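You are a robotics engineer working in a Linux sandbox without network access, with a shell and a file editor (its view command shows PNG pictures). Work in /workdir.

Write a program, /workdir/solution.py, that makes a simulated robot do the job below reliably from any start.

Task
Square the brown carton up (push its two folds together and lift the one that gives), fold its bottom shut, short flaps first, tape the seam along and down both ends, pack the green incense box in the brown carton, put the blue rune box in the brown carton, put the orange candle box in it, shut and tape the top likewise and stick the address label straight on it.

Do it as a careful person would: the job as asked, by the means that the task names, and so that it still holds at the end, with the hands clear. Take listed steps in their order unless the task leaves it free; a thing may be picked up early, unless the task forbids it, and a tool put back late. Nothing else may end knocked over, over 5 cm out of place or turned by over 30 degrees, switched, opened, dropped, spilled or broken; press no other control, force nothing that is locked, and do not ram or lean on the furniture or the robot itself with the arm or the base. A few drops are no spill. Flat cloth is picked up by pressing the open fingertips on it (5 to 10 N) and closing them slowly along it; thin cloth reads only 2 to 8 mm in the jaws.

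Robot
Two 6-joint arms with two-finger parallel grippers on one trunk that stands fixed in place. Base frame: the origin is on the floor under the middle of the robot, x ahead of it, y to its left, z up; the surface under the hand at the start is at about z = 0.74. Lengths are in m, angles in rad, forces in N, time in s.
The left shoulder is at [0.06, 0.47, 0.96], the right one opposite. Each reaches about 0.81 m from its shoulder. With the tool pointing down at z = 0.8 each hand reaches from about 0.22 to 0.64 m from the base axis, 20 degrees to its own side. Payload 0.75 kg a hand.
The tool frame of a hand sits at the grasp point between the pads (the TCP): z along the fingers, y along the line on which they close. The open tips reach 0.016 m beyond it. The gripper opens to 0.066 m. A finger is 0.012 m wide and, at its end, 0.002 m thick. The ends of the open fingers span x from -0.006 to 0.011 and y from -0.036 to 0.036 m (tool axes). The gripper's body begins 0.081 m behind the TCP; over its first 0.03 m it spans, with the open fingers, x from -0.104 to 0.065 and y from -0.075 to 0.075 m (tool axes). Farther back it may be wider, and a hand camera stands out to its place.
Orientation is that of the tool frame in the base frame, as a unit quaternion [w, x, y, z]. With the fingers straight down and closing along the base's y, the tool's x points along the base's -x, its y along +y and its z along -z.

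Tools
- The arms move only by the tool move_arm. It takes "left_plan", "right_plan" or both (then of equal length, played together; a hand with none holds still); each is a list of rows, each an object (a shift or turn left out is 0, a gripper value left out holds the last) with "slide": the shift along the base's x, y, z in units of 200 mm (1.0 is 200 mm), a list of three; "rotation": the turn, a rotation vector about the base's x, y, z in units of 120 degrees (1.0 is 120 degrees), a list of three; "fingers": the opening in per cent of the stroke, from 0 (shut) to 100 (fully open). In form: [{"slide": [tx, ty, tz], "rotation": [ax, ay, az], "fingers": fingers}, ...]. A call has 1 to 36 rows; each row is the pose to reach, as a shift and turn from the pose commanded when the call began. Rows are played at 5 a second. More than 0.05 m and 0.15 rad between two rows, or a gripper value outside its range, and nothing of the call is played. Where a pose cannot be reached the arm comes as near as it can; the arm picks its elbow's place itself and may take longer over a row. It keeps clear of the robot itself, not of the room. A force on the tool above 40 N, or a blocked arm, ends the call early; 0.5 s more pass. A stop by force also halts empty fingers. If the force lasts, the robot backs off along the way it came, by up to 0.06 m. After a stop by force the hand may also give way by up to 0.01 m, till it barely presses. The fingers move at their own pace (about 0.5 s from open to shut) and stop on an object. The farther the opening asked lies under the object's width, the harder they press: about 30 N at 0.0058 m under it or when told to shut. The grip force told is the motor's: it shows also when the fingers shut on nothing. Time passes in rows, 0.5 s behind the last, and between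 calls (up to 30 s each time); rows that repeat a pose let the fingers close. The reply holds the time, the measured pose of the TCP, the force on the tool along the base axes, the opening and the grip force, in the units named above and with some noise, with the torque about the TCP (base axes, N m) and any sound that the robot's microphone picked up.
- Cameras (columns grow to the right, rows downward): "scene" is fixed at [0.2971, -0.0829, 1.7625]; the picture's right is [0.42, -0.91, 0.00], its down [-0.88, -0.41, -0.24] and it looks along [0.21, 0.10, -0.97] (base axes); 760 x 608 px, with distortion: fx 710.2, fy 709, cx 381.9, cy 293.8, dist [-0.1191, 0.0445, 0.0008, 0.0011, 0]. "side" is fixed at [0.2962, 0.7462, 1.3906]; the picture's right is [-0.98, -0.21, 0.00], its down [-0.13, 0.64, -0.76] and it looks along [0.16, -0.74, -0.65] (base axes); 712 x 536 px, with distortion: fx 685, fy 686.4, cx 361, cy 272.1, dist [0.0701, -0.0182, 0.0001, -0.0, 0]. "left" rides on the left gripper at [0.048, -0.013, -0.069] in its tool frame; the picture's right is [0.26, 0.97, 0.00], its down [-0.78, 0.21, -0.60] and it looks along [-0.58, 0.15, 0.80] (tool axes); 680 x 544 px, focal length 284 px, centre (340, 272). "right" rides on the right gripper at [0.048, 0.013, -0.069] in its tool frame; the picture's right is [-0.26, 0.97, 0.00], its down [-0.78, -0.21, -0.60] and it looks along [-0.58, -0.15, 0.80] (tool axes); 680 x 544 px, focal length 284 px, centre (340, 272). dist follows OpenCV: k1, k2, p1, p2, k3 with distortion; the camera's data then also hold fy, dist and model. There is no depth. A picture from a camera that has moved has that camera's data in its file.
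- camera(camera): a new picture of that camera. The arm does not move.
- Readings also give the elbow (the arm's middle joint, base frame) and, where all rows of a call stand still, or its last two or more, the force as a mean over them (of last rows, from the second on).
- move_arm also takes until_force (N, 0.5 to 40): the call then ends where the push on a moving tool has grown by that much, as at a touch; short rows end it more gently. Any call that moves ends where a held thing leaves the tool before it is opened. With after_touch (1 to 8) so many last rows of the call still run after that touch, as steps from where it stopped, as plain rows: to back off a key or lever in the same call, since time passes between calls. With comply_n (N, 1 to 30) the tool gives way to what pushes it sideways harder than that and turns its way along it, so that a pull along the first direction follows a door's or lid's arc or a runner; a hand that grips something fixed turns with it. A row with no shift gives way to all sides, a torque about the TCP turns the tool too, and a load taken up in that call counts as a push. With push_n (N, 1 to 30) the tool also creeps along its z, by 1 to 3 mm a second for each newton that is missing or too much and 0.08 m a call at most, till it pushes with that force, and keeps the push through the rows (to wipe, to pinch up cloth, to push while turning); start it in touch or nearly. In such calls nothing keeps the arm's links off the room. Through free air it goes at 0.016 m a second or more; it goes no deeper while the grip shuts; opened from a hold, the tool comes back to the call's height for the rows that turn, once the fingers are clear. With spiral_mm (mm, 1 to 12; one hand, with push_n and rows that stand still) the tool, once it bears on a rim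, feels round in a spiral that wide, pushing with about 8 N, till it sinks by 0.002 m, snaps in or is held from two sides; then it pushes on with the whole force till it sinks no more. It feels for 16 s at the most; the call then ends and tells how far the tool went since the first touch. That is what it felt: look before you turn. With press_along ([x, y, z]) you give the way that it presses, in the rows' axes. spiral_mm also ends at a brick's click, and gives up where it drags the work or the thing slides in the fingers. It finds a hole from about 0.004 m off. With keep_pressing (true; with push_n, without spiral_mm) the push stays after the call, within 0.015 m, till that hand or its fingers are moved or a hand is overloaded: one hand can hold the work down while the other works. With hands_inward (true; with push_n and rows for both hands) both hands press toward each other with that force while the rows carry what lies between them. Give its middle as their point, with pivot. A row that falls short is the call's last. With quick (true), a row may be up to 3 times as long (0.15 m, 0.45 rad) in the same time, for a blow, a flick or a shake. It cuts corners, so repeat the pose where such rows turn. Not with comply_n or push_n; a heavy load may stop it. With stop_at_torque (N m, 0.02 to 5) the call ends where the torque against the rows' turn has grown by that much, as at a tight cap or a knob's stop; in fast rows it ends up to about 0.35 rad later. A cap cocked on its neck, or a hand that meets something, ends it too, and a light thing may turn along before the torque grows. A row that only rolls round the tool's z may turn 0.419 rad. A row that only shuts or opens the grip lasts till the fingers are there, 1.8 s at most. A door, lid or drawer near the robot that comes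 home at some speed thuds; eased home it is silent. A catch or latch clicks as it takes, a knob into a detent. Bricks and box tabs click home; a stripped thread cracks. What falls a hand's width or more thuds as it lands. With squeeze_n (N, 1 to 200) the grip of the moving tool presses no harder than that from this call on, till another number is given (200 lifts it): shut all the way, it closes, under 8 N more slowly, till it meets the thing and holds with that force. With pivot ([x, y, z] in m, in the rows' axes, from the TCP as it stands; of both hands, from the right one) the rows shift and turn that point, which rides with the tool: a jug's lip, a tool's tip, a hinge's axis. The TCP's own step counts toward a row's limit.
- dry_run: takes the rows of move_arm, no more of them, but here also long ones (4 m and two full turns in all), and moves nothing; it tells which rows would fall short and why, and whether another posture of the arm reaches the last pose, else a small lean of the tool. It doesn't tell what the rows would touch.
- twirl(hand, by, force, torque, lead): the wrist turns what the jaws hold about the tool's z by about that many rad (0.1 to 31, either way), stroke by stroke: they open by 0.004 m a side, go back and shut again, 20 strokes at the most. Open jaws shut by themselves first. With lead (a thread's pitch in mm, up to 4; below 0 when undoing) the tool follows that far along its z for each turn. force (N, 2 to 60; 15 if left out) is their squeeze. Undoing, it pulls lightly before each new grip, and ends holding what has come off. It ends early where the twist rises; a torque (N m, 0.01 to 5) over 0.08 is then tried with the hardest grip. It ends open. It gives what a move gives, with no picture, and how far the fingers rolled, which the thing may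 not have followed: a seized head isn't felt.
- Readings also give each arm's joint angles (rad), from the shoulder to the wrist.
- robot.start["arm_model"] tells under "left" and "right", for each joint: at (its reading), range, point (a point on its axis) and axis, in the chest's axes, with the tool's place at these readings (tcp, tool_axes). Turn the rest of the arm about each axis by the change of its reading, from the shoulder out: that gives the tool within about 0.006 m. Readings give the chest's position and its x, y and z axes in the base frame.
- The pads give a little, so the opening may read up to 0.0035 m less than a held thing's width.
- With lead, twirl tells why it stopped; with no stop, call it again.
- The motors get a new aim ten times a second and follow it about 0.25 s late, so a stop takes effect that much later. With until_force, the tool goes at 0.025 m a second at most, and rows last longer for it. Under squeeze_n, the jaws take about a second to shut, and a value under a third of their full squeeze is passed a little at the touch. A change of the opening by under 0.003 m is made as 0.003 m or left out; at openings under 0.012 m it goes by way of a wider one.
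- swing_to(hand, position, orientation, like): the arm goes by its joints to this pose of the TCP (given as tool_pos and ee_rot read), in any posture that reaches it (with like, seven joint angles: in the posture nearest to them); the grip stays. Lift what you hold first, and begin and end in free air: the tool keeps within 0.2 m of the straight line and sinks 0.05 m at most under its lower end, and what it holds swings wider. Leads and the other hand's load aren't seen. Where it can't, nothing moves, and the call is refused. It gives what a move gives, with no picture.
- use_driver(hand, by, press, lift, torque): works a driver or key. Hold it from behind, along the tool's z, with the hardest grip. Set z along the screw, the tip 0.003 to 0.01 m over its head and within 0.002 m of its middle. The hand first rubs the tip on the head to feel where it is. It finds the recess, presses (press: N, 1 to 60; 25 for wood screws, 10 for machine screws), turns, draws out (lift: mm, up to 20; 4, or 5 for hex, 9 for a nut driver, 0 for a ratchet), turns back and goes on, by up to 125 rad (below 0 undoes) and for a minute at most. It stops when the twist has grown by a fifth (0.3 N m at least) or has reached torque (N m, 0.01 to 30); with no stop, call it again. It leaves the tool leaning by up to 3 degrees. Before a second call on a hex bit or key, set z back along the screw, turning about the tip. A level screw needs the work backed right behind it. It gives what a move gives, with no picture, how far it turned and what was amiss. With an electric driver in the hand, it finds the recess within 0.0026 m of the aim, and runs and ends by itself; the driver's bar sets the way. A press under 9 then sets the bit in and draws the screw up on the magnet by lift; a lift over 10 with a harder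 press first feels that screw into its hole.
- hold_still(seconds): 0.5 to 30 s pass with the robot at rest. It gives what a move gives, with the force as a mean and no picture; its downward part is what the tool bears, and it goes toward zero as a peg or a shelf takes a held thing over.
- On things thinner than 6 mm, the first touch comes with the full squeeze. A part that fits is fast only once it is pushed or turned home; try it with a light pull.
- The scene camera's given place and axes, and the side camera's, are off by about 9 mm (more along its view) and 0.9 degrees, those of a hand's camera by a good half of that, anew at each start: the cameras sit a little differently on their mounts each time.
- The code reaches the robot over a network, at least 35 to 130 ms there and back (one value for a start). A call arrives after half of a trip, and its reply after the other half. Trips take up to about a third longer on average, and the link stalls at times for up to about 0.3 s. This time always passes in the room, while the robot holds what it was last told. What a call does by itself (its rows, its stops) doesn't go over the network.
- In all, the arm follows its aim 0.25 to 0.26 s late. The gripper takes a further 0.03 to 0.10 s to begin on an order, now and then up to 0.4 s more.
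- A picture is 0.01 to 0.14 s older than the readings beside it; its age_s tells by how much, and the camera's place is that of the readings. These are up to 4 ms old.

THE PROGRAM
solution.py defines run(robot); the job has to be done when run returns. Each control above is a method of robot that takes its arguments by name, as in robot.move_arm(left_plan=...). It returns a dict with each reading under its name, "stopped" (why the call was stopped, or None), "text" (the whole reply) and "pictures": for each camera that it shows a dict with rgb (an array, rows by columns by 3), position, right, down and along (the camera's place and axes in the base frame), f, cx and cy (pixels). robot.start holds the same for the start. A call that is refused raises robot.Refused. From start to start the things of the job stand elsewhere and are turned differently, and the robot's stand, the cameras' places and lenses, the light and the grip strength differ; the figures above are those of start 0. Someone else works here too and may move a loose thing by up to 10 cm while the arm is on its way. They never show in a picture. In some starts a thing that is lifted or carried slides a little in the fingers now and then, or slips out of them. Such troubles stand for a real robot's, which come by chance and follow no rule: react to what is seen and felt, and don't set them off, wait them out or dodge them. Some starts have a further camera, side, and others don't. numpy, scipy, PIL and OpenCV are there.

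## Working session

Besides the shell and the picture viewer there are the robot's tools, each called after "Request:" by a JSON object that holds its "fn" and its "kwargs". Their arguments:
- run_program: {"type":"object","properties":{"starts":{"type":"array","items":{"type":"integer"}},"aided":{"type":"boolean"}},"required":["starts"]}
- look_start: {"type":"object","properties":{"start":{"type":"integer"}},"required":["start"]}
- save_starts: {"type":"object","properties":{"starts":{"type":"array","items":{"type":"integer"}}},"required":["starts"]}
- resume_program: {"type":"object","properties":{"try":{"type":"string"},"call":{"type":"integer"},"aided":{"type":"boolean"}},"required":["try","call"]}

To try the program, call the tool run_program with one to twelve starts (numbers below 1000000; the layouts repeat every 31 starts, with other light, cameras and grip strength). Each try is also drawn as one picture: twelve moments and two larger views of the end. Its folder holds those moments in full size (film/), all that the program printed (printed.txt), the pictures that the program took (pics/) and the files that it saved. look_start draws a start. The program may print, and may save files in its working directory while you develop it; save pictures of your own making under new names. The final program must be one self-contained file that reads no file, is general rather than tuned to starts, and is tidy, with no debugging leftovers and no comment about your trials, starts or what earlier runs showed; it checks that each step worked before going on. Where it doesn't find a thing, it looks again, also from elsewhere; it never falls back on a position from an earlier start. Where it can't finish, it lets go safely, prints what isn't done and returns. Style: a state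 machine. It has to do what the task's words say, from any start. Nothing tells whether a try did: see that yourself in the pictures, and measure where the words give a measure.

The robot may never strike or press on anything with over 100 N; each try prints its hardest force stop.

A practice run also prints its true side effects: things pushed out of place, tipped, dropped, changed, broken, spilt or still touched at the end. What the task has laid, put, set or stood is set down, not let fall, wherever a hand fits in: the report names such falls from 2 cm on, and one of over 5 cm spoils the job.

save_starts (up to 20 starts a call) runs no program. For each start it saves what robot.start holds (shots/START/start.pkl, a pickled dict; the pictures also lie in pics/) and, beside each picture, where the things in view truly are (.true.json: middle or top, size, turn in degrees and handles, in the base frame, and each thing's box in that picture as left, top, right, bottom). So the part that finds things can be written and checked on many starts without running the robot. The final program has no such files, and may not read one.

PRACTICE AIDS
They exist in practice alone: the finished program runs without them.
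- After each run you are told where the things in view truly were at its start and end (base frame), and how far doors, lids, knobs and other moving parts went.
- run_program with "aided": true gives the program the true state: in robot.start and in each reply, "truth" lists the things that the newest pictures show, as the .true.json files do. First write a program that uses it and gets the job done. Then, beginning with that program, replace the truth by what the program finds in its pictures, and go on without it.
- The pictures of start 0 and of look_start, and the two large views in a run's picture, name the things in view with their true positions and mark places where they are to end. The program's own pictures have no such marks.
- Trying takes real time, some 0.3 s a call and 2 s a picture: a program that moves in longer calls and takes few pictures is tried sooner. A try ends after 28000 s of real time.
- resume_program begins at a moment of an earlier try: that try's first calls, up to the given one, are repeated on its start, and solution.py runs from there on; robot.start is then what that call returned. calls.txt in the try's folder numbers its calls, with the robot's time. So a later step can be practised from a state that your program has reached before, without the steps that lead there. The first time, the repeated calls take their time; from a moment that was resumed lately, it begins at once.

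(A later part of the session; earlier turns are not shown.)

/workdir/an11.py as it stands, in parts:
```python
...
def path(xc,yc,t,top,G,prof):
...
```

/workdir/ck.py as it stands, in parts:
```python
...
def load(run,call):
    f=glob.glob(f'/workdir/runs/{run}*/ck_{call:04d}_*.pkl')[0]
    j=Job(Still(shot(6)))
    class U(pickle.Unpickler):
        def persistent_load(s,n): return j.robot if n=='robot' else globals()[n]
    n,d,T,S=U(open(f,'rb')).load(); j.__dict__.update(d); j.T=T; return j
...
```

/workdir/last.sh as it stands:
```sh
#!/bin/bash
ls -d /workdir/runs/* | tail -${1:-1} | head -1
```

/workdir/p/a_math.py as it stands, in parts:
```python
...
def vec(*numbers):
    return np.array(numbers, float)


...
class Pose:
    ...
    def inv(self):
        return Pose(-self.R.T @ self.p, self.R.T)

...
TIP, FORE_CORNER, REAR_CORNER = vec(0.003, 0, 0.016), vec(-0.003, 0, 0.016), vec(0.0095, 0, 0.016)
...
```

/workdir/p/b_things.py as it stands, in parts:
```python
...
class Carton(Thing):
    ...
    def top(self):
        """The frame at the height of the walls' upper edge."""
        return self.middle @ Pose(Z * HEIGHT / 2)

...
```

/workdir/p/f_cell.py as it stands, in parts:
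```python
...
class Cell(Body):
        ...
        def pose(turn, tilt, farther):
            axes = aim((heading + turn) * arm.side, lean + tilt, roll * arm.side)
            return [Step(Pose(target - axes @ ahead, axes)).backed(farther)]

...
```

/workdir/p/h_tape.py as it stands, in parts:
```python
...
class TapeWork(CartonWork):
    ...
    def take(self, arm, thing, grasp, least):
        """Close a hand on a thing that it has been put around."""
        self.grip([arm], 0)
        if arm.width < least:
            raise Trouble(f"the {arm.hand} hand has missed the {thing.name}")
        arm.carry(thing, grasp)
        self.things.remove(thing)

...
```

```bash
cd /workdir; python3 - <<'E'
import pickle
for run in ('071_start33','071_start6'):
  s,R=pickle.load(open(f'runs/{run}/rec.pkl','rb'))
  for i,(n,c,r) in enumerate(R):
    if i>168:
      g=[t for t in r.get('truth',[]) if 'gun' in t['name'] and 'board' not in t['name']]
      if g or n!='camera': print(i+1,n,c,r.get('time'),[{k:v for k,v in t.items() if k not in('name','box')} for t in g], r.get('right_gripper_width'), r.get('right_finger_force'))
E
cat runs/071_start33/printed.txt | tail -20 | cut -c1-600
```

```text
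173 move_arm None 327.8 [] 0.066 0.1
174 swing_to None 329.2 [{'centre': [0.585, -0.449, 0.778], 'size': [0.307, 0.125, 0.058], 'yaw': 89.0, 'tilt': 0, 'foot_top_z': [0.749, 0.807], 'handles': [[0.601, -0.543, 0.778]]}] 0.066 0.0
175 move_arm None 333.0 [{'centre': [0.585, -0.449, 0.778], 'size': [0.307, 0.125, 0.058], 'yaw': 89.0, 'tilt': 0, 'foot_top_z': [0.749, 0.807], 'handles': [[0.601, -0.543, 0.778]]}] 0.066 0.1
176 camera right None [{'centre': [0.585, -0.449, 0.778], 'size': [0.307, 0.125, 0.058], 'yaw': 89.0, 'tilt': 0, 'foot_top_z': [0.749, 0.807], 'handles': [[0.601, -0.543, 0.778]]}] None None
177 move_arm None 336.8 [{'centre': [0.585, -0.449, 0.778], 'size': [0.307, 0.125, 0.058], 'yaw': 89.0, 'tilt': 0, 'foot_top_z': [0.749, 0.807], 'handles': [[0.601, -0.543, 0.778]]}] 0.04 0.0
178 swing_to None 338.1 [{'centre': [0.585, -0.449, 0.778], 'size': [0.307, 0.125, 0.058], 'yaw': 89.0, 'tilt': 0, 'foot_top_z': [0.749, 0.807], 'handles': [[0.601, -0.543, 0.778]]}] 0.04 0.0
179 move_arm None 342.1 [{'centre': [0.585, -0.449, 0.778], 'size': [0.307, 0.125, 0.058], 'yaw': 89.0, 'tilt': 0, 'foot_top_z': [0.749, 0.807], 'handles': [[0.601, -0.543, 0.778]]}] 0.04 0.0
180 camera right None [{'centre': [0.585, -0.449, 0.778], 'size': [0.307, 0.125, 0.058], 'yaw': 89.0, 'tilt': 0, 'foot_top_z': [0.749, 0.807], 'handles': [[0.601, -0.543, 0.778]]}] None None
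181 move_arm None 343.5 [{'centre': [0.585, -0.449, 0.778], 'size': [0.307, 0.125, 0.058], 'yaw': 89.0, 'tilt': 0, 'foot_top_z': [0.749, 0.807], 'handles': [[0.601, -0.543, 0.778]]}] 0.04 0.0
182 move_arm None 344.3 [{'centre': [0.585, -0.449, 0.778], 'size': [0.307, 0.125, 0.058], 'yaw': 89.0, 'tilt': 0, 'foot_top_z': [0.749, 0.807], 'handles': [[0.601, -0.543, 0.778]]}] 0.04 0.1
183 move_arm None 345.7 [{'centre': [0.585, -0.449, 0.778], 'size': [0.307, 0.125, 0.058], 'yaw': 89.0, 'tilt': 0, 'foot_top_z': [0.749, 0.807], 'handles': [[0.601, -0.543, 0.778]]}] 0.04 0.1
184 move_arm None 346.9 [{'centre': [0.585, -0.449, 0.778], 'size': [0.307, 0.125, 0.058], 'yaw': 89.0, 'tilt': 0, 'foot_top_z': [0.749, 0.807], 'handles': [[0.601, -0.543, 0.778]]}] 0.0216 32.8
185 move_arm None 351.9 [{'centre': [0.53, -0.438, 0.822], 'size': [0.307, 0.125, 0.058], 'yaw': 83.0, 'tilt': 60, 'foot_top_z': [0.728, 0.915], 'handles': [[0.527, -0.528, 0.852]]}] 0.0216 32.9
186 move_arm None 354.5 [{'centre': [0.511, -0.435, 0.91], 'size': [0.307, 0.125, 0.058], 'yaw': 69.0, 'tilt': 60, 'foot_top_z': [0.799, 1.022], 'handles': [[0.49, -0.518, 0.953]]}] 0.0209 33.4
187 move_arm None 359.9 [{'centre': [0.66, -0.076, 0.995], 'size': [0.307, 0.125, 0.058], 'yaw': 66.0, 'tilt': 107, 'foot_top_z': [0.836, 1.154], 'handles': [[0.635, -0.091, 1.085]]}] 0.0209 33.0
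188 move_arm None 360.7 [{'centre': [0.663, -0.081, 0.996], 'size': [0.307, 0.125, 0.058], 'yaw': 61.0, 'tilt': 107, 'foot_top_z': [0.838, 1.153], 'handles': [[0.636, -0.094, 1.086]]}] 0.0209 33.5
189 camera right None [{'centre': [0.664, -0.081, 0.996], 'size': [0.307, 0.125, 0.058], 'yaw': 60.0, 'tilt': 107, 'foot_top_z': [0.838, 1.153], 'handles': [[0.636, -0.095, 1.086]]}] None None
190 camera scene None [{'centre': [0.664, -0.081, 0.996], 'size': [0.307, 0.125, 0.058], 'yaw': 60.0, 'tilt': 107, 'foot_top_z': [0.838, 1.153], 'handles': [[0.636, -0.095, 1.086]]}] None None
191 move_arm None 364.0 [{'centre': [0.664, -0.082, 0.996], 'size': [0.307, 0.125, 0.058], 'yaw': 60.0, 'tilt': 107, 'foot_top_z': [0.839, 1.153], 'handles': [[0.636, -0.095, 1.086]]}] 0.0209 33.1
192 move_arm None 364.8 [{'centre': [0.664, -0.082, 0.996], 'size': [0.307, 0.125, 0.058], 'yaw': 60.0, 'tilt': 107, 'foot_top_z': [0.839, 1.153], 'handles': [[0.636, -0.095, 1.086]]}] 0.0209 32.7
193 move_arm None 365.6 [{'centre': [0.664, -0.082, 0.996], 'size': [0.307, 0.125, 0.058], 'yaw': 61.0, 'tilt': 107, 'foot_top_z': [0.839, 1.154], 'handles': [[0.636, -0.096, 1.086]]}] 0.0209 33.4
194 camera left None [{'centre': [0.664, -0.082, 0.996], 'size': [0.307, 0.125, 0.058], 'yaw': 61.0, 'tilt': 107, 'foot_top_z': [0.839, 1.154], 'handles': [[0.636, -0.096, 1.086]]}] None None
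195 camera right None [{'centre': [0.664, -0.082, 0.996], 'size': [0.307, 0.125, 0.058], 'yaw': 61.0, 'tilt': 107, 'foot_top_z': [0.839, 1.154], 'handles': [[0.636, -0.096, 1.086]]}] None None
196 camera scene None [{'centre': [0.664, -0.082, 0.996], 'size': [0.307, 0.125, 0.058], 'yaw': 61.0, 'tilt': 107, 'foot_top_z': [0.839, 1.154], 'handles': [[0.636, -0.096, 1.086]]}] None None
197 move_arm None 369.6 [{'centre': [0.663, -0.082, 0.997], 'size': [0.307, 0.125, 0.058], 'yaw': 61.0, 'tilt': 107, 'foot_top_z': [0.839, 1.154], 'handles': [[0.636, -0.096, 1.087]]}] 0.0209 32.7
198 move_arm None 371.2 [{'centre': [0.658, -0.092, 0.989], 'size': [0.307, 0.125, 0.058], 'yaw': 143.0, 'tilt': 90, 'foot_top_z': [0.832, 1.145], 'handles': [[0.647, -0.084, 1.083]]}] 0.0209 33.0
199 move_arm None 372.0 [{'centre': [0.658, -0.092, 0.995], 'size': [0.307, 0.125, 0.058], 'yaw': 143.0, 'tilt': 90, 'foot_top_z': [0.839, 1.151], 'handles': [[0.648, -0.084, 1.089]]}] 0.0209 33.3
200 move_arm None 372.8 [{'centre': [0.658, -0.092, 0.999], 'size': [0.307, 0.125, 0.058], 'yaw': 124.0, 'tilt': 91, 'foot_top_z': [0.842, 1.155], 'handles': [[0.646, -0.085, 1.093]]}] 0.0209 33.3
201 move_arm None 373.6 [{'centre': [0.657, -0.091, 1.0], 'size': [0.307, 0.125, 0.058], 'yaw': 129.0, 'tilt': 91, 'foot_top_z': [0.844, 1.156], 'handles': [[0.645, -0.084, 1.094]]}] 0.0209 33.1
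202 move_arm None 381.4 [{'centre': [0.559, -0.032, 1.071], 'size': [0.307, 0.125, 0.058], 'yaw': 123.0, 'tilt': 90, 'foot_top_z': [0.916, 1.226], 'handles': [[0.546, -0.023, 1.165]]}] 0.0209 33.4
203 move_arm None 382.8 [{'centre': [0.536, -0.017, 1.071], 'size': [0.307, 0.125, 0.058], 'yaw': 136.0, 'tilt': 90, 'foot_top_z': [0.916, 1.226], 'handles': [[0.523, -0.008, 1.165]]}] 0.0209 33.2
204 move_arm None 385.0 [{'centre': [0.535, -0.016, 1.07], 'size': [0.307, 0.125, 0.058], 'yaw': 141.0, 'tilt': 90, 'foot_top_z': [0.915, 1.226], 'handles': [[0.523, -0.008, 1.164]]}] 0.0209 32.9
205 move_arm None 391.5 [{'centre': [0.534, -0.016, 1.07], 'size': [0.307, 0.125, 0.058], 'yaw': 142.0, 'tilt': 90, 'foot_top_z': [0.915, 1.226], 'handles': [[0.522, -0.008, 1.164]]}] 0.0207 32.7
206 move_arm None 394.1 [{'centre': [0.534, -0.016, 1.07], 'size': [0.307, 0.125, 0.058], 'yaw': 143.0, 'tilt': 90, 'foot_top_z': [0.915, 1.226], 'handles': [[0.522, -0.008, 1.164]]}] 0.0207 32.8
207 move_arm None 401.9 [{'centre': [0.359, 0.098, 1.07], 'size': [0.307, 0.125, 0.058], 'yaw': -31.0, 'tilt': 93, 'foot_top_z': [0.913, 1.226], 'handles': [[0.295, 0.138, 1.127]]}] 0.0207 33.2
208 move_arm None 409.8 [{'centre': [0.308, 0.129, 0.976], 'size': [0.307, 0.125, 0.058], 'yaw': -32.0, 'tilt': 94, 'foot_top_z': [0.833, 1.119], 'handles': [[0.236, 0.176, 1.018]]}] 0.0211 33.2
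209 move_arm None 417.6 [{'centre': [0.341, 0.109, 1.094], 'size': [0.307, 0.125, 0.058], 'yaw': -31.0, 'tilt': 92, 'foot_top_z': [0.928, 1.26], 'handles': [[0.303, 0.133, 1.177]]}] 0.0211 33.0
210 move_arm None 418.6 [{'centre': [0.341, 0.109, 1.107], 'size': [0.307, 0.125, 0.058], 'yaw': -31.0, 'tilt': 92, 'foot_top_z': [0.941, 1.272], 'handles': [[0.304, 0.133, 1.191]]}] 0.0211 32.6
211 move_arm None 421.2 [{'centre': [0.341, 0.109, 1.109], 'size': [0.307, 0.125, 0.058], 'yaw': -30.0, 'tilt': 92, 'foot_top_z': [0.943, 1.275], 'handles': [[0.304, 0.133, 1.193]]}] 0.0209 32.5
212 move_arm None 425.3 [{'centre': [0.552, -0.241, 1.239], 'size': [0.307, 0.125, 0.058], 'yaw': -15.0, 'tilt': 98, 'foot_top_z': [1.079, 1.4], 'handles': [[0.534, -0.22, 1.33]]}] 0.0209 33.0
213 swing_to None None [] None None
214 move_arm None 427.6 [{'centre': [0.552, -0.24, 1.237], 'size': [0.307, 0.125, 0.058], 'yaw': -13.0, 'tilt': 98, 'foot_top_z': [1.078, 1.397], 'handles': [[0.534, -0.22, 1.329]]}] 0.0209 33.1
215 move_arm None 429.3 [{'centre': [0.552, -0.24, 1.237], 'size': [0.307, 0.125, 0.058], 'yaw': -14.0, 'tilt': 98, 'foot_top_z': [1.077, 1.397], 'handles': [[0.534, -0.22, 1.328]]}] 0.0209 32.9
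216 camera left None [{'centre': [0.552, -0.24, 1.237], 'size': [0.307, 0.125, 0.058], 'yaw': -14.0, 'tilt': 98, 'foot_top_z': [1.077, 1.397], 'handles': [[0.534, -0.22, 1.328]]}] None None
217 camera scene None [{'centre': [0.552, -0.24, 1.237], 'size': [0.307, 0.125, 0.058], 'yaw': -14.0, 'tilt': 98, 'foot_top_z': [1.077, 1.397], 'handles': [[0.534, -0.22, 1.328]]}] None None
218 move_arm None 435.9 [{'centre': [0.512, -0.467, 0.911], 'size': [0.307, 0.125, 0.058], 'yaw': 103.0, 'tilt': 48, 'foot_top_z': [0.813, 1.009], 'handles': [[0.544, -0.556, 0.902]]}] 0.0205 32.8
219 move_arm None 437.7 [{'centre': [0.542, -0.469, 0.823], 'size': [0.307, 0.125, 0.058], 'yaw': 103.0, 'tilt': 48, 'foot_top_z': [0.727, 0.92], 'handles': [[0.575, -0.557, 0.816]]}] 0.0205 32.9
220 move_arm None 438.7 [{'centre': [0.54, -0.466, 0.818], 'size': [0.307, 0.125, 0.058], 'yaw': 103.0, 'tilt': 48, 'foot_top_z': [0.721, 0.916], 'handles': [[0.572, -0.555, 0.81]]}] 0.0205 33.1
221 move_arm None 439.5 [{'centre': [0.54, -0.468, 0.817], 'size': [0.307, 0.125, 0.058], 'yaw': 102.0, 'tilt': 47, 'foot_top_z': [0.721, 0.913], 'handles': [[0.572, -0.557, 0.809]]}] 0.0205 33.0
222 move_arm None 440.2 [{'centre': [0.541, -0.468, 0.818], 'size': [0.307, 0.125, 0.058], 'yaw': 103.0, 'tilt': 47, 'foot_top_z': [0.722, 0.914], 'handles': [[0.573, -0.558, 0.811]]}] 0.0205 32.8
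223 move_arm None 441.4 [{'centre': [0.542, -0.468, 0.808], 'size': [0.307, 0.125, 0.058], 'yaw': 103.0, 'tilt': 48, 'foot_top_z': [0.712, 0.904], 'handles': [[0.574, -0.558, 0.8]]}] 0.0205 33.0
224 move_arm None 445.8 [{'centre': [0.58, -0.452, 0.781], 'size': [0.307, 0.125, 0.058], 'yaw': 97.0, 'tilt': 4, 'foot_top_z': [0.748, 0.814], 'handles': [[0.609, -0.543, 0.78]]}] 0.0207 33.2
225 move_arm None 446.8 [{'centre': [0.579, -0.452, 0.778], 'size': [0.307, 0.125, 0.058], 'yaw': 96.0, 'tilt': 0, 'foot_top_z': [0.749, 0.807], 'handles': [[0.607, -0.543, 0.778]]}] 0.0396 0.0
226 move_arm None 448.0 [{'centre': [0.579, -0.452, 0.778], 'size': [0.307, 0.125, 0.058], 'yaw': 96.0, 'tilt': 0, 'foot_top_z': [0.749, 0.807], 'handles': [[0.607, -0.543, 0.778]]}] 0.0396 0.1
227 move_arm None 453.1 [] 0.0396 0.0
228 move_arm None 453.9 [] 0.0396 0.0
230 move_arm None 456.2 [] 0.0656 0.1
171 move_arm None 324.1 [] 0.0659 0.1
172 swing_to None 325.4 [{'centre': [0.569, -0.523, 0.778], 'size': [0.307, 0.125, 0.058], 'yaw': 27.0, 'tilt': 0, 'foot_top_z': [0.749, 0.807], 'handles': [[0.493, -0.58, 0.778]]}] 0.0659 0.1
173 move_arm None 329.2 [{'centre': [0.569, -0.523, 0.778], 'size': [0.307, 0.125, 0.058], 'yaw': 27.0, 'tilt': 0, 'foot_top_z': [0.749, 0.807], 'handles': [[0.493, -0.58, 0.778]]}] 0.0659 0.1
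174 camera right None [{'centre': [0.569, -0.523, 0.778], 'size': [0.307, 0.125, 0.058], 'yaw': 27.0, 'tilt': 0, 'foot_top_z': [0.749, 0.807], 'handles': [[0.493, -0.58, 0.778]]}] None None
175 move_arm None 334.8 [{'centre': [0.569, -0.523, 0.778], 'size': [0.307, 0.125, 0.058], 'yaw': 27.0, 'tilt': 0, 'foot_top_z': [0.749, 0.807], 'handles': [[0.493, -0.58, 0.778]]}] 0.04 0.1
176 move_arm None 335.5 [{'centre': [0.569, -0.523, 0.778], 'size': [0.307, 0.125, 0.058], 'yaw': 27.0, 'tilt': 0, 'foot_top_z': [0.749, 0.807], 'handles': [[0.493, -0.58, 0.778]]}] 0.04 0.1
177 move_arm None 336.3 [{'centre': [0.569, -0.523, 0.778], 'size': [0.307, 0.125, 0.058], 'yaw': 27.0, 'tilt': 0, 'foot_top_z': [0.749, 0.807], 'handles': [[0.493, -0.58, 0.778]]}] 0.04 0.1
178 move_arm None 337.1 [{'centre': [0.569, -0.523, 0.778], 'size': [0.307, 0.125, 0.058], 'yaw': 27.0, 'tilt': 0, 'foot_top_z': [0.749, 0.807], 'handles': [[0.493, -0.58, 0.778]]}] 0.04 0.1
179 camera right None [{'centre': [0.569, -0.523, 0.778], 'size': [0.307, 0.125, 0.058], 'yaw': 27.0, 'tilt': 0, 'foot_top_z': [0.749, 0.807], 'handles': [[0.493, -0.58, 0.778]]}] None None
180 move_arm None 338.4 [{'centre': [0.569, -0.523, 0.778], 'size': [0.307, 0.125, 0.058], 'yaw': 27.0, 'tilt': 0, 'foot_top_z': [0.749, 0.807], 'handles': [[0.493, -0.58, 0.778]]}] 0.04 0.1
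181 move_arm None 339.1 [{'centre': [0.569, -0.523, 0.778], 'size': [0.307, 0.125, 0.058], 'yaw': 27.0, 'tilt': 0, 'foot_top_z': [0.749, 0.807], 'handles': [[0.493, -0.58, 0.778]]}] 0.04 0.0
182 move_arm None 339.9 [{'centre': [0.569, -0.523, 0.778], 'size': [0.307, 0.125, 0.058], 'yaw': 27.0, 'tilt': 0, 'foot_top_z': [0.749, 0.807], 'handles': [[0.493, -0.58, 0.778]]}] 0.04 0.1
183 move_arm None 341.3 [{'centre': [0.569, -0.523, 0.778], 'size': [0.307, 0.125, 0.058], 'yaw': 27.0, 'tilt': 0, 'foot_top_z': [0.749, 0.807], 'handles': [[0.493, -0.58, 0.778]]}] 0.04 0.0
184 move_arm None 342.5 [{'centre': [0.569, -0.524, 0.778], 'size': [0.307, 0.125, 0.058], 'yaw': 27.0, 'tilt': 0, 'foot_top_z': [0.749, 0.807], 'handles': [[0.494, -0.582, 0.778]]}] 0.0256 33.3
185 move_arm None 345.1 [{'centre': [0.576, -0.573, 0.809], 'size': [0.307, 0.125, 0.058], 'yaw': 16.0, 'tilt': 50, 'foot_top_z': [0.737, 0.881], 'handles': [[0.49, -0.61, 0.792]]}] 0.0218 33.3
186 move_arm None 347.7 [{'centre': [0.549, -0.563, 0.907], 'size': [0.307, 0.125, 0.058], 'yaw': 17.0, 'tilt': 50, 'foot_top_z': [0.835, 0.98], 'handles': [[0.463, -0.601, 0.89]]}] 0.0218 32.6
187 move_arm None 353.5 [{'centre': [0.77, -0.385, 1.023], 'size': [0.307, 0.125, 0.058], 'yaw': 81.0, 'tilt': 70, 'foot_top_z': [0.929, 1.117], 'handles': [[0.762, -0.474, 1.055]]}] 0.0218 32.6
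188 swing_to None 354.9 [{'centre': [0.773, -0.227, 1.026], 'size': [0.307, 0.125, 0.058], 'yaw': 94.0, 'tilt': 99, 'foot_top_z': [0.869, 1.183], 'handles': [[0.772, -0.28, 1.105]]}] 0.0218 32.8
189 move_arm None 357.2 [{'centre': [0.684, -0.041, 1.0], 'size': [0.307, 0.125, 0.058], 'yaw': 67.0, 'tilt': 109, 'foot_top_z': [0.843, 1.156], 'handles': [[0.657, -0.06, 1.089]]}] 0.0218 33.5
190 move_arm None 358.0 [{'centre': [0.686, -0.046, 0.998], 'size': [0.307, 0.125, 0.058], 'yaw': 68.0, 'tilt': 108, 'foot_top_z': [0.841, 1.155], 'handles': [[0.66, -0.065, 1.087]]}] 0.0218 32.9
191 move_arm None 358.7 [{'centre': [0.686, -0.047, 0.994], 'size': [0.307, 0.125, 0.058], 'yaw': 68.0, 'tilt': 108, 'foot_top_z': [0.837, 1.151], 'handles': [[0.66, -0.065, 1.083]]}] 0.0218 33.4
192 move_arm None 359.5 [{'centre': [0.686, -0.046, 0.996], 'size': [0.307, 0.125, 0.058], 'yaw': 68.0, 'tilt': 108, 'foot_top_z': [0.838, 1.153], 'handles': [[0.66, -0.065, 1.085]]}] 0.0218 32.5
193 camera right None [{'centre': [0.686, -0.046, 0.996], 'size': [0.307, 0.125, 0.058], 'yaw': 68.0, 'tilt': 108, 'foot_top_z': [0.839, 1.153], 'handles': [[0.66, -0.065, 1.085]]}] None None
194 camera scene None [{'centre': [0.686, -0.046, 0.996], 'size': [0.307, 0.125, 0.058], 'yaw': 68.0, 'tilt': 108, 'foot_top_z': [0.839, 1.153], 'handles': [[0.66, -0.065, 1.085]]}] None None
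195 move_arm None 362.6 [{'centre': [0.686, -0.045, 0.998], 'size': [0.307, 0.125, 0.058], 'yaw': 68.0, 'tilt': 108, 'foot_top_z': [0.841, 1.155], 'handles': [[0.659, -0.064, 1.087]]}] 0.0218 32.9
196 move_arm None 363.5 [{'centre': [0.686, -0.045, 0.999], 'size': [0.307, 0.125, 0.058], 'yaw': 67.0, 'tilt': 108, 'foot_top_z': [0.842, 1.156], 'handles': [[0.659, -0.064, 1.088]]}] 0.0218 32.8
197 move_arm None 364.2 [{'centre': [0.686, -0.045, 0.999], 'size': [0.307, 0.125, 0.058], 'yaw': 67.0, 'tilt': 108, 'foot_top_z': [0.842, 1.156], 'handles': [[0.659, -0.064, 1.088]]}] 0.0218 33.1
198 move_arm None 365.0 [{'centre': [0.686, -0.045, 1.0], 'size': [0.307, 0.125, 0.058], 'yaw': 67.0, 'tilt': 109, 'foot_top_z': [0.843, 1.157], 'handles': [[0.659, -0.064, 1.089]]}] 0.0218 32.9
199 camera left None [{'centre': [0.686, -0.045, 1.0], 'size': [0.307, 0.125, 0.058], 'yaw': 67.0, 'tilt': 109, 'foot_top_z': [0.843, 1.157], 'handles': [[0.659, -0.064, 1.089]]}] None None
200 camera right None [{'centre': [0.686, -0.045, 1.0], 'size': [0.307, 0.125, 0.058], 'yaw': 67.0, 'tilt': 109, 'foot_top_z': [0.843, 1.157], 'handles': [[0.659, -0.064, 1.089]]}] None None
201 camera scene None [{'centre': [0.686, -0.045, 1.0], 'size': [0.307, 0.125, 0.058], 'yaw': 67.0, 'tilt': 109, 'foot_top_z': [0.843, 1.157], 'handles': [[0.659, -0.064, 1.089]]}] None None
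202 move_arm None 368.8 [{'centre': [0.685, -0.045, 1.002], 'size': [0.307, 0.125, 0.058], 'yaw': 67.0, 'tilt': 109, 'foot_top_z': [0.845, 1.159], 'handles': [[0.658, -0.064, 1.091]]}] 0.0218 32.8
203 move_arm None 369.5 [{'centre': [0.685, -0.044, 1.001], 'size': [0.307, 0.125, 0.058], 'yaw': 67.0, 'tilt': 109, 'foot_top_z': [0.845, 1.158], 'handles': [[0.658, -0.063, 1.091]]}] 0.0218 32.7
204 move_arm None 370.3 [{'centre': [0.687, -0.045, 0.999], 'size': [0.307, 0.125, 0.058], 'yaw': 67.0, 'tilt': 108, 'foot_top_z': [0.843, 1.156], 'handles': [[0.66, -0.065, 1.089]]}] 0.0218 33.3
205 move_arm None 378.1 [{'centre': [0.623, -0.026, 1.071], 'size': [0.307, 0.125, 0.058], 'yaw': 24.0, 'tilt': 109, 'foot_top_z': [0.907, 1.235], 'handles': [[0.576, -0.032, 1.153]]}] 0.0243 32.8
206 move_arm None 379.4 [{'centre': [0.555, 0.038, 1.064], 'size': [0.307, 0.125, 0.058], 'yaw': 66.0, 'tilt': 114, 'foot_top_z': [0.91, 1.218], 'handles': [[0.524, 0.011, 1.15]]}] 0.0218 32.8
207 move_arm None 381.6 [{'centre': [0.558, 0.034, 1.059], 'size': [0.307, 0.125, 0.058], 'yaw': 65.0, 'tilt': 114, 'foot_top_z': [0.904, 1.213], 'handles': [[0.527, 0.008, 1.145]]}] 0.0218 33.3
208 move_arm None 388.1 [{'centre': [0.574, 0.017, 1.058], 'size': [0.307, 0.125, 0.058], 'yaw': 60.0, 'tilt': 114, 'foot_top_z': [0.905, 1.211], 'handles': [[0.541, -0.006, 1.144]]}] 0.0218 33.8
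209 move_arm None 390.6 [{'centre': [0.577, 0.018, 1.053], 'size': [0.307, 0.125, 0.058], 'yaw': 53.0, 'tilt': 117, 'foot_top_z': [0.902, 1.204], 'handles': [[0.537, -0.006, 1.136]]}] 0.0219 33.1
210 move_arm None 397.8 [{'centre': [0.491, 0.065, 1.052], 'size': [0.307, 0.125, 0.058], 'yaw': 4.0, 'tilt': 116, 'foot_top_z': [0.901, 1.202], 'handles': [[0.41, 0.069, 1.101]]}] 0.0226 32.5
211 move_arm None 399.9 [{'centre': [0.498, 0.078, 1.077], 'size': [0.307, 0.125, 0.058], 'yaw': 23.0, 'tilt': 133, 'foot_top_z': [0.953, 1.201], 'handles': [[0.411, 0.056, 1.109]]}] 0.0221 33.0
212 move_arm None 401.1 [{'centre': [0.5, 0.078, 1.068], 'size': [0.307, 0.125, 0.058], 'yaw': 23.0, 'tilt': 132, 'foot_top_z': [0.943, 1.194], 'handles': [[0.413, 0.056, 1.101]]}] 0.0221 33.1
Trouble as I tried to put the tape gun back: swing_to was refused: it found no way there; nothing moved
Trouble as I tried to turn the carton: the right arm has no way to do this
```

View /workdir/runs/071_start33/film.png

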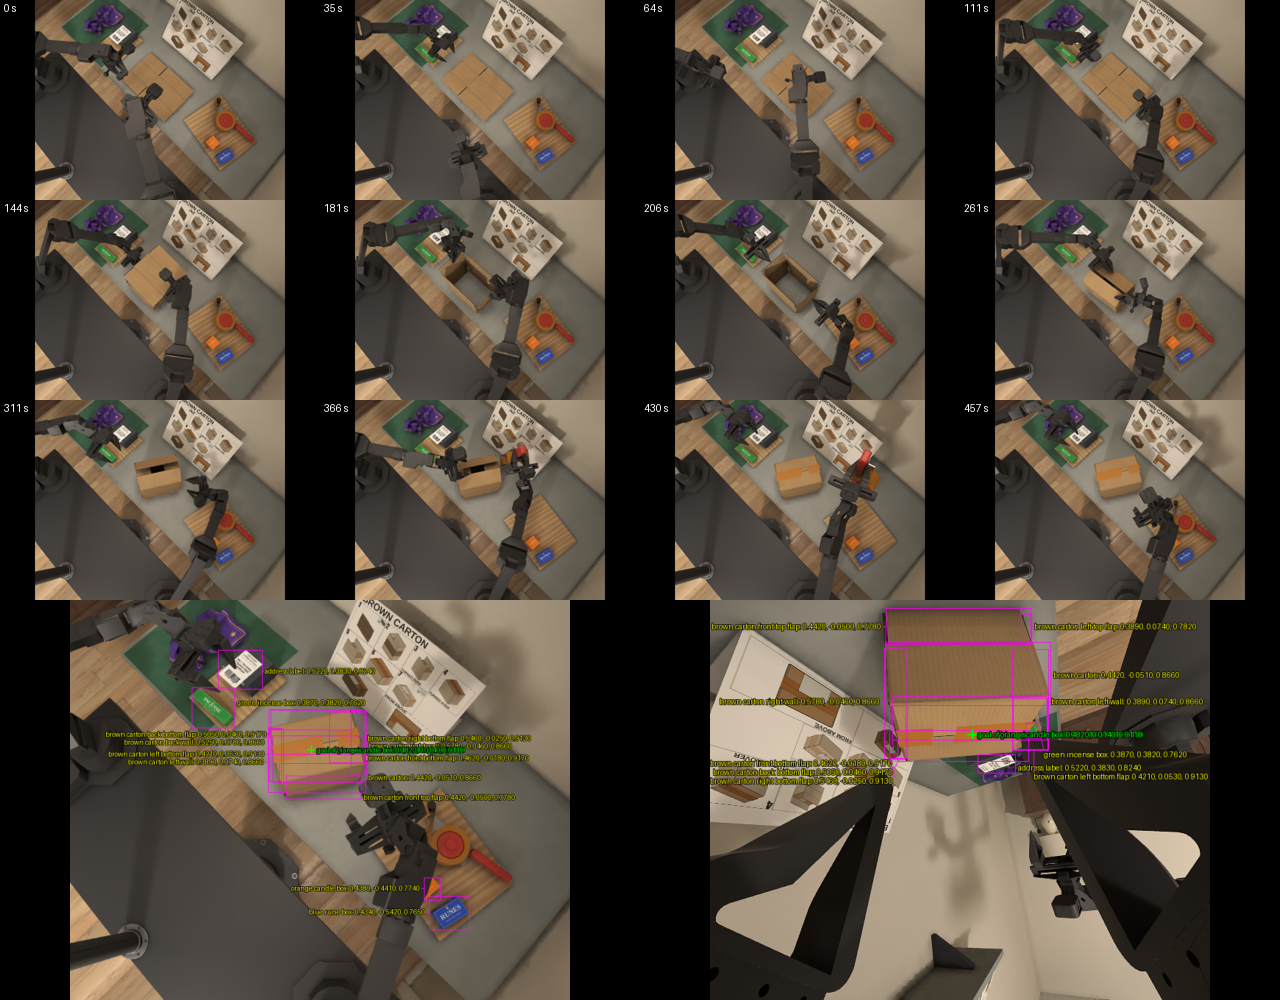

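```bash
cd /workdir; cat crop.py; ls runs/071_start33/pics | tail -12; ls runs/071_start33/film; python3 - <<'E'
import cv2,glob,numpy as np
fs=sorted(glob.glob('runs/071_start33/pics/*.png'),key=lambda f:int(f.split('/')[-1].split('_')[0]))[-3:]
print(fs)
ims=[cv2.imread(f) for f in fs]
out=[]
for f,im in zip(fs,ims):
    if 'scene' in f: im=im[130:330,260:510]; im=cv2.resize(im,(680,544),interpolation=cv2.INTER_CUBIC)
    out.append(im)
cv2.imwrite('v/m.png',np.hstack(out))
E
```

```text
import sys,cv2,numpy as np,glob,subprocess,re
d=subprocess.check_output('./last.sh').decode().strip()
cam=sys.argv[1]; x0,y0,x1,y1=map(int,sys.argv[2].split(',')); cols=int(sys.argv[3]); sc=float(sys.argv[4]); sel=sys.argv[5] if len(sys.argv)>5 else '-12:'
fs=[f for f in sorted(glob.glob(d+f'/pics/*_{cam}.png')) if '/000_' not in f]
fs=eval(f'fs[{sel}]') if ':' in sel else [fs[int(i)] for i in sel.split(',')]
T=[]
for f in fs:
    im=cv2.imread(f)[y0:y1,x0:x1]; im=cv2.resize(im,None,fx=sc,fy=sc,interpolation=cv2.INTER_CUBIC if sc>1 else cv2.INTER_AREA); im=(255*(im/255.)**0.75).astype('u1')
    cv2.putText(im,f.split('/')[-1][:3],(3,14),0,0.5,(0,255,255),1); T.append(im)
cols=min(cols,len(T))
while len(T)%cols: T.append(T[0]*0)
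cv2.imwrite('v/m.png',np.vstack([np.hstack(T[i:i+cols]) for i in range(0,len(T),cols)]))
227_scene.json
227_scene.png
249_left.json
249_left.png
250_scene.json
250_scene.png
263_left.json
263_left.png
265_right.json
265_right.png
266_scene.json
266_scene.png
00_0s.png
01_35s.png
02_64s.png
03_111s.png
04_144s.png
05_181s.png
06_206s.png
07_261s.png
08_311s.png
09_366s.png
10_430s.png
11_457s.png
['runs/071_start33/pics/263_left.png', 'runs/071_start33/pics/265_right.png', 'runs/071_start33/pics/266_scene.png']
```

View /workdir/v/m.png

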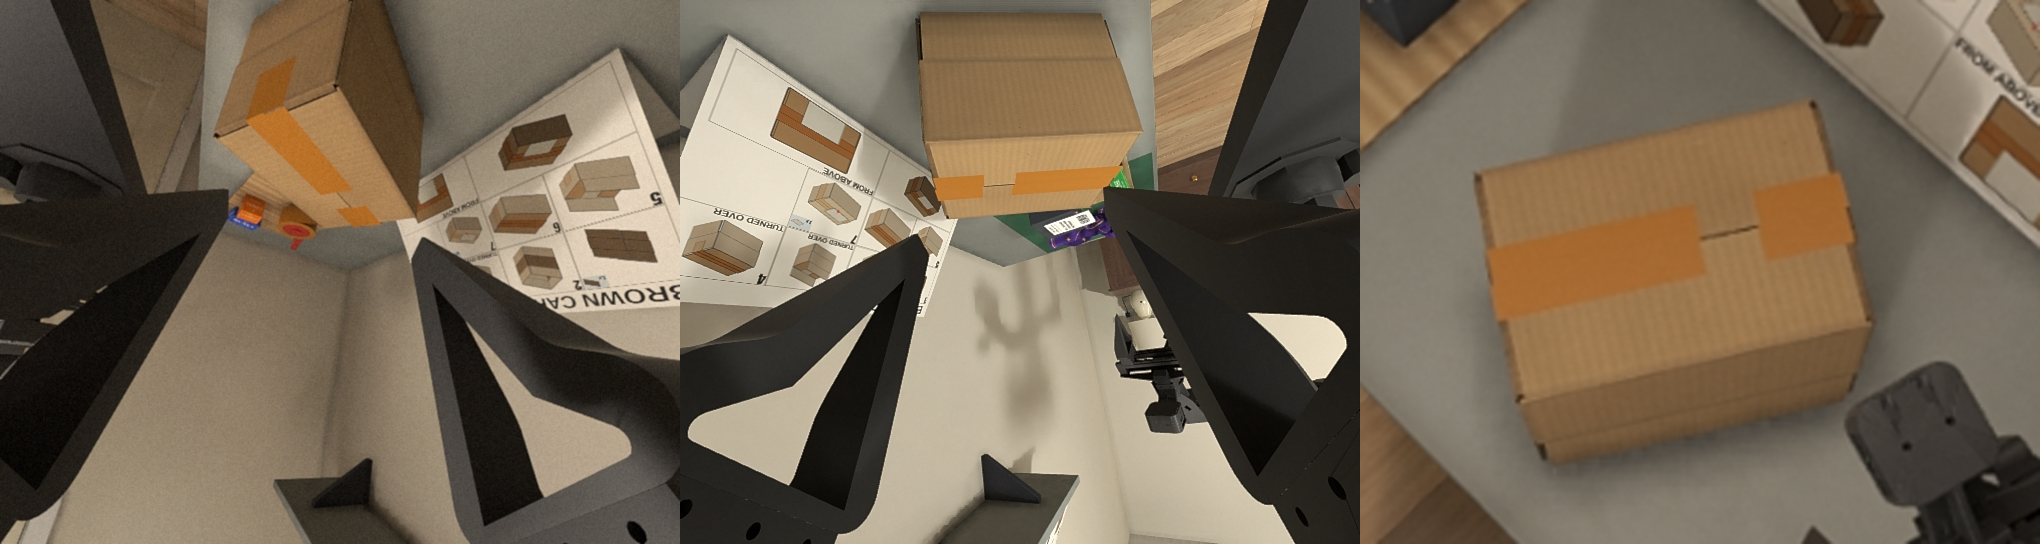

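```bash
cd /workdir; cat > t13.py <<'E'
exec(open('/workdir/ck.py').read())
import sys
def trace(run,c0,a,b):
    j=load(run,c0); rec=pickle.load(open(glob.glob(f'runs/{run}*')[0]+'/rec.pkl','rb'))[1]
    base=min(int(os.path.basename(f)[3:7]) for f in glob.glob(glob.glob(f'runs/{run}*')[0]+'/ck_*.pkl'))
    for i in range(a,b+1):
        n,c,r=rec[i-1-base]
        if 'left_tool_pos' not in r: continue
        for x in j.arms: x.take(r)
        T={t['name']:t for t in r.get('truth',[])}; top=j.carton.top; U=top.inv()
        end='top' if j.carton.bottom_shut else 'bottom'
        fl=[T.get(f'brown carton {w} {end} flap',{}).get('now') for w in ('left','right','front','back')]
        g=T.get('red tape gun'); cw=T.get('brown carton')
        s=f"{i} t{r['time']:.0f} fl{fl} car{cw and np.round(U@vec(*cw['centre'])*1e3)} Ltip{np.round(U@(j.left.pose@REAR_CORNER)*1e3)} FL{np.round(top.R.T@r['left_wrist_force'])} FR{np.round(top.R.T@r['right_wrist_force'])}"
        if g: s+=f" gun{np.round(U@vec(*g['centre'])*1e3)} h{np.round(U@vec(*g['handles'][0])*1e3)} tilt{g['tilt']} low{(g['foot_top_z'][0]-top.p[2])*1e3:.0f}"
        print(s,r.get('heard') or '')
if __name__=='__main__': trace(sys.argv[1],*map(int,sys.argv[2:]))
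E
export OMP_NUM_THREADS=1; python3 t13.py 071_start33 186 193 211; python3 t13.py 071_start42 218 228 247; cat ex/gun2.py | head -60
```

```text
193 t366 fl[87.5, 87.8, 46.9, 52.3] car[  2.  78. -51.] Ltip[50.  1. 74.] FL[-10.   4.   0.] FR[-5. -8. -6.] gun[-202.  -12.   79.] h[-186.   15.  169.] tilt107 low-78 
197 t370 fl[89.8, 89.8, 89.9, 90.1] car[  2.  78. -51.] Ltip[49. -0.  2.] FL[ 1.  1. 14.] FR[-5. -6. -5.] gun[-201.  -11.   80.] h[-186.   15.  170.] tilt107 low-78 
198 t371 fl[89.8, 89.8, 90.1, 90.1] car[  2.  78. -51.] Ltip[49. -0.  2.] FL[ 0.  1. 14.] FR[-1. -2. -9.] gun[-203.   -0.   72.] h[-189.   -1.  166.] tilt90 low-85 
199 t372 fl[89.8, 89.8, 90.1, 90.1] car[  2.  78. -51.] Ltip[49. -0.  2.] FL[ 1. -1. 15.] FR[ -2.  -1. -10.] gun[-203.   -0.   78.] h[-190.   -2.  172.] tilt90 low-78 
200 t373 fl[89.8, 89.8, 90.1, 90.1] car[  2.  78. -51.] Ltip[49. -0.  2.] FL[ 1.  1. 15.] FR[-11. -15.  -7.] gun[-203.   -0.   82.] h[-189.    0.  176.] tilt91 low-75 
201 t374 fl[89.8, 89.8, 90.1, 90.1] car[  2.  78. -51.] Ltip[49. -0.  2.] FL[ 0. -0. 15.] FR[ 7. 10. -4.] gun[-201.   -1.   83.] h[-187.   -0.  177.] tilt91 low-73 
202 t381 fl[90.0, 90.0, 90.3, 90.3] car[  2.  78. -51.] Ltip[49. -0.  2.] FL[ 2. -1. 13.] FR[ -4. -12.  -2.] gun[-87.   2. 154.] h[-71.   2. 248.] tilt90 low-1 rip, rip
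203 t383 fl[90.0, 90.0, 90.3, 90.3] car[  2.  78. -51.] Ltip[49. -0.  2.] FL[ 1. -0. 15.] FR[ -4. -12.  -1.] gun[-59.   2. 154.] h[-44.   1. 248.] tilt90 low-1 
204 t385 fl[90.0, 90.0, 90.3, 90.3] car[  3.  82. -51.] Ltip[96.  1. 50.] FL[-9.  3. -0.] FR[ -5. -10.  -2.] gun[-58.   2. 153.] h[-44.   1. 247.] tilt90 low-2 snap, rip
205 t392 fl[89.9, 89.9, 90.3, 90.3] car[  3.  82. -51.] Ltip[-28. -59.  35.] FL[8. 1. 0.] FR[-2. -8. -3.] gun[-57.   2. 153.] h[-43.   2. 247.] tilt90 low-2 
206 t394 fl[89.9, 89.9, 90.2, 90.2] car[  3.  82. -51.] Ltip[-32. -60.   2.] FL[ 2.  1. 14.] FR[-2. -8. -2.] gun[-57.   2. 153.] h[-43.   2. 247.] tilt90 low-2 
207 t402 fl[89.9, 89.9, 90.2, 90.2] car[  3.  81. -51.] Ltip[-32. -60.   2.] FL[ 1.  0. 15.] FR[-3. 10. -1.] gun[152.   0. 153.] h[227.   1. 210.] tilt93 low-4 rip, rip, rip, rip, rip
208 t410 fl[89.9, 89.9, 90.2, 90.2] car[  2.  82. -51.] Ltip[-31. -61.   2.] FL[ 1.  0. 14.] FR[ 10. -11.  -9.] gun[211.   2.  59.] h[297.   1. 101.] tilt94 low-84 rip, rip
209 t418 fl[89.9, 89.9, 90.2, 90.2] car[  2.  81. -51.] Ltip[-31. -61.   2.] FL[ 2.  1. 15.] FR[ 0. -1. -8.] gun[173.   1. 177.] h[218.   1. 260.] tilt92 low11 
210 t419 fl[89.9, 89.9, 90.2, 90.2] car[  2.  81. -51.] Ltip[-31. -61.   2.] FL[ 1.  0. 14.] FR[ 2. -2. -9.] gun[173.   1. 190.] h[217.   0. 274.] tilt92 low24 snap
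211 t421 fl[89.9, 89.9, 90.2, 90.2] car[  2.  81. -51.] Ltip[-32. -62.  37.] FL[ 1.  0. -4.] FR[ 2. -5. -9.] gun[173.   1. 192.] h[217.   0. 276.] tilt92 low26 
228 t406 fl[88.2, 88.4, 46.9, 52.5] car[ -2.  83. -51.] Ltip[52.  4. 75.] FL[ 8. -7. -1.] FR[-3. -3. -9.] gun[-208.    7.   75.] h[-195.   17.  169.] tilt96 low-83 
229 t406 fl[88.2, 88.4, 46.9, 52.5] car[ -2.  83. -51.] Ltip[48. -1. 73.] FL[-10.   9.   0.] FR[-2. -3. -9.] gun[-208.    7.   76.] h[-195.   17.  169.] tilt96 low-83 
230 t407 fl[88.2, 88.4, 46.9, 52.5] car[ -2.  83. -51.] Ltip[50. -3. 72.] FL[-2.  1. -3.] FR[-3. -4. -9.] gun[-208.    7.   76.] h[-195.   17.  170.] tilt96 low-83 
231 t408 fl[88.2, 88.4, 46.9, 52.5] car[ -2.  83. -51.] Ltip[50.  1. 76.] FL[-2.  0. -4.] FR[-2. -3. -9.] gun[-208.    7.   76.] h[-195.   17.  170.] tilt96 low-82 
235 t412 fl[89.7, 89.7, 88.5, 90.0] car[ -2.  84. -51.] Ltip[52.  6.  3.] FL[-3.  3. 13.] FR[-2. -4. -8.] gun[-208.    7.   77.] h[-195.   18.  171.] tilt96 low-81 
236 t413 fl[89.7, 89.7, 88.6, 90.0] car[ -2.  84. -51.] Ltip[52.  6.  3.] FL[-2.  3. 13.] FR[  0.   1. -10.] gun[-205.    4.   75.] h[-191.    6.  169.] tilt90 low-81 
237 t413 fl[89.7, 89.7, 88.7, 90.0] car[ -2.  84. -51.] Ltip[52.  6.  3.] FL[-4.  2. 14.] FR[ 4.  6. -6.] gun[-207.    3.   77.] h[-192.    4.  171.] tilt90 low-79 
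238 t421 fl[90.0, 90.0, 89.2, 90.3] car[ -1.  85. -50.] Ltip[52.  6.  3.] FL[-1.  1. 14.] FR[-13.  -7.  -0.] gun[-128.   15.  158.] h[-84.  16. 242.] tilt91 low-7 rip
239 t423 fl[90.0, 90.0, 88.7, 90.3] car[  1.  85. -50.] Ltip[52.  6.  4.] FL[-1.  2. 14.] FR[-13.  -6.  -0.] gun[-111.   15.  162.] h[-58.  16. 242.] tilt91 low-4 
240 t425 fl[88.2, 88.2, 51.5, 52.8] car[111.  85. -61.] Ltip[98.  6. 53.] FL[-7.  9. -0.] FR[-3. -6. -3.] gun[-65.   3. 147.] h[-47.   9. 240.] tilt92 low-8 rip
241 t430 fl[88.1, 88.2, 51.2, 54.0] car[116. -12. -50.] Ltip[-29. -55.  40.] FL[12. -3.  1.] FR[-3. -3. -3.] gun[-65.   4. 146.] h[-48.   9. 240.] tilt92 low-9 
242 t433 fl[89.3, 89.5, 57.9, 85.1] car[114. -18. -51.] Ltip[-25. -50.   1.] FL[ 1.  1. 11.] FR[-2. -2. -4.] gun[-64.   4. 146.] h[-47.   9. 239.] tilt92 low-9 
243 t441 fl[89.3, 89.5, 58.1, 85.5] car[114. -18. -51.] Ltip[-25. -51.   1.] FL[ 1.  1. 11.] FR[-2.  1. -1.] gun[144.  18. 141.] h[219.   7. 199.] tilt81 low-18 
244 t448 fl[89.3, 89.5, 58.2, 85.7] car[114. -18. -51.] Ltip[-25. -50.   1.] FL[-0.  0. 12.] FR[ 3. -8. -9.] gun[182.  15.  59.] h[269.   4.  96.] tilt83 low-82 
245 t456 fl[89.3, 89.5, 58.3, 86.0] car[114. -18. -51.] Ltip[-25. -51.   1.] FL[ 0.  0. 11.] FR[  0.  -1. -10.] gun[163.  17. 181.] h[212.   7. 262.] tilt82 low13 
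246 t457 fl[89.3, 89.5, 58.3, 86.0] car[114. -18. -51.] Ltip[-25. -51.   1.] FL[ 1.  0. 10.] FR[  1.  -0. -10.] gun[163.  16. 188.] h[212.   7. 269.] tilt82 low20 
247 t460 fl[88.1, 88.2, 51.5, 52.8] car[116. -17. -51.] Ltip[-28. -53.  42.] FL[ 0. -0. -5.] FR[  1.  -2. -10.] gun[162.  15. 189.] h[211.   6. 270.] tilt82 low21 
def gun_grip(beta,tipx=-0.173,depth=-0.025):
    R=Ry(-rad(beta))@axes_from(-Z,X); return at_pt(vec(tipx,0.032,depth+0.00625*abs(math.sin(rad(beta)))),R,vec(0.00325,0,0.016))
def take2(b,G,beta=15,az=-90,tilt=50,tipx=-0.173):
    """az: where the gun's z tilts to, in its own frame"""
    R=b.right; grip=gun_grip(beta,tipx); T=G@grip; pv=vec(0,-0.0125,-0.026)
    def tl(a): 
        K=Pose(pv,rv(np.cross(Z,vec(math.cos(rad(az)),math.sin(rad(az)),0))*rad(a)))@Pose(-pv)
        low=min((K@vec(*p))[2] for p in((0,-0.0125,-0.026),(0.0125,0,-0.026),(0,-0.008,-0.029),(-0.187,0.005,-0.029),(0.008,0,-0.029)))
        return G@K.moved(Z*(-0.029-low))
    az_=az
    q=branch(R,[T.moved(Z*0.12),T,tl(tilt)@grip,(tl(tilt)@grip).moved(Z*0.1-X*0.05)]); b.play({R:b.joint_path(R,q)})
    b.go({R:T.moved(G.R@vec(-0.006,0,0.06))},opening=0.04); b.settle(R); b.go({R:T.moved(G.R@vec(-0.004,0,0.012))},0.015); b.settle(R); b.go({R:T.moved(-Z*0.001)},0.004); log(st(R))
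    b.grip(R,0); grip=G.inv()@R.pose; R.load=(4,grip.inv()@vec(-0.175,0.04,0))
    b.trace({R:[tl(a)@grip for a in np.linspace(0,tilt,11)[1:]]}); log(st(R)); R.load=(5.9,grip.inv()@vec(-0.12,0.04,0))
    b.go({R:R.aim.moved(Z*0.04-X*0.02)},0.012); b.go({R:R.aim.moved(Z*0.12-X*0.1)},0.02)
    return grip
def gerr(b,grip):
    t=b.truth['red tape gun']; G=b.right.pose@grip.inv()
    return f"gun{'=' if 'red tape gun' in b.live else '~'} dc={np.round(G.R.T@(t['centre']-G@vec(-0.141,0.05,0))*1000)} dh={np.round(G.R.T@(t['handles'][0]-G@vec(-0.235,0.032,0))*1000)} w={b.right.width*1000:.1f}"
def put2(b,G,grip,az=-100,tilt=55):
    R=b.right; pv=vec(0,-0.0125,-0.026)
    def tl(a): 
        K=Pose(pv,rv(np.cross(Z,vec(math.cos(rad(az)),math.sin(rad(az)),0))*rad(a)))@Pose(-pv)
        low=min((K@vec(*p))[2] for p in((0,-0.0125,-0.026),(0.0125,0,-0.026),(0,-0.008,-0.029),(-0.187,0.005,-0.029),(0.008,0,-0.029)))
        return G@K.moved(Z*(-0.029-low))
    T=tl(tilt)@grip
    q=branch(R,[T.moved(Z*0.16-X*0.12),T.moved(Z*0.04-X*0.02),T,G@grip]); b.play({R:b.joint_path(R,q)})
    b.go({R:[T.moved(Z*0.04-X*0.02),T.moved(Z*0.012)]},0.02); b.settle(R); b.go({R:T},0.004); R.load=(4,grip.inv()@vec(-0.175,0.04,0))
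    b.trace({R:[tl(a)@grip for a in np.linspace(tilt,0,11)[1:]]}); R.load=None; b.go({R:R.aim}); log(st(R)); b.grip(R,0.04)
    b.go({R:[R.aim.moved(Z*0.06+G.R@X*-0.006),R.aim.moved(Z*0.14-X*0.05)]})
```

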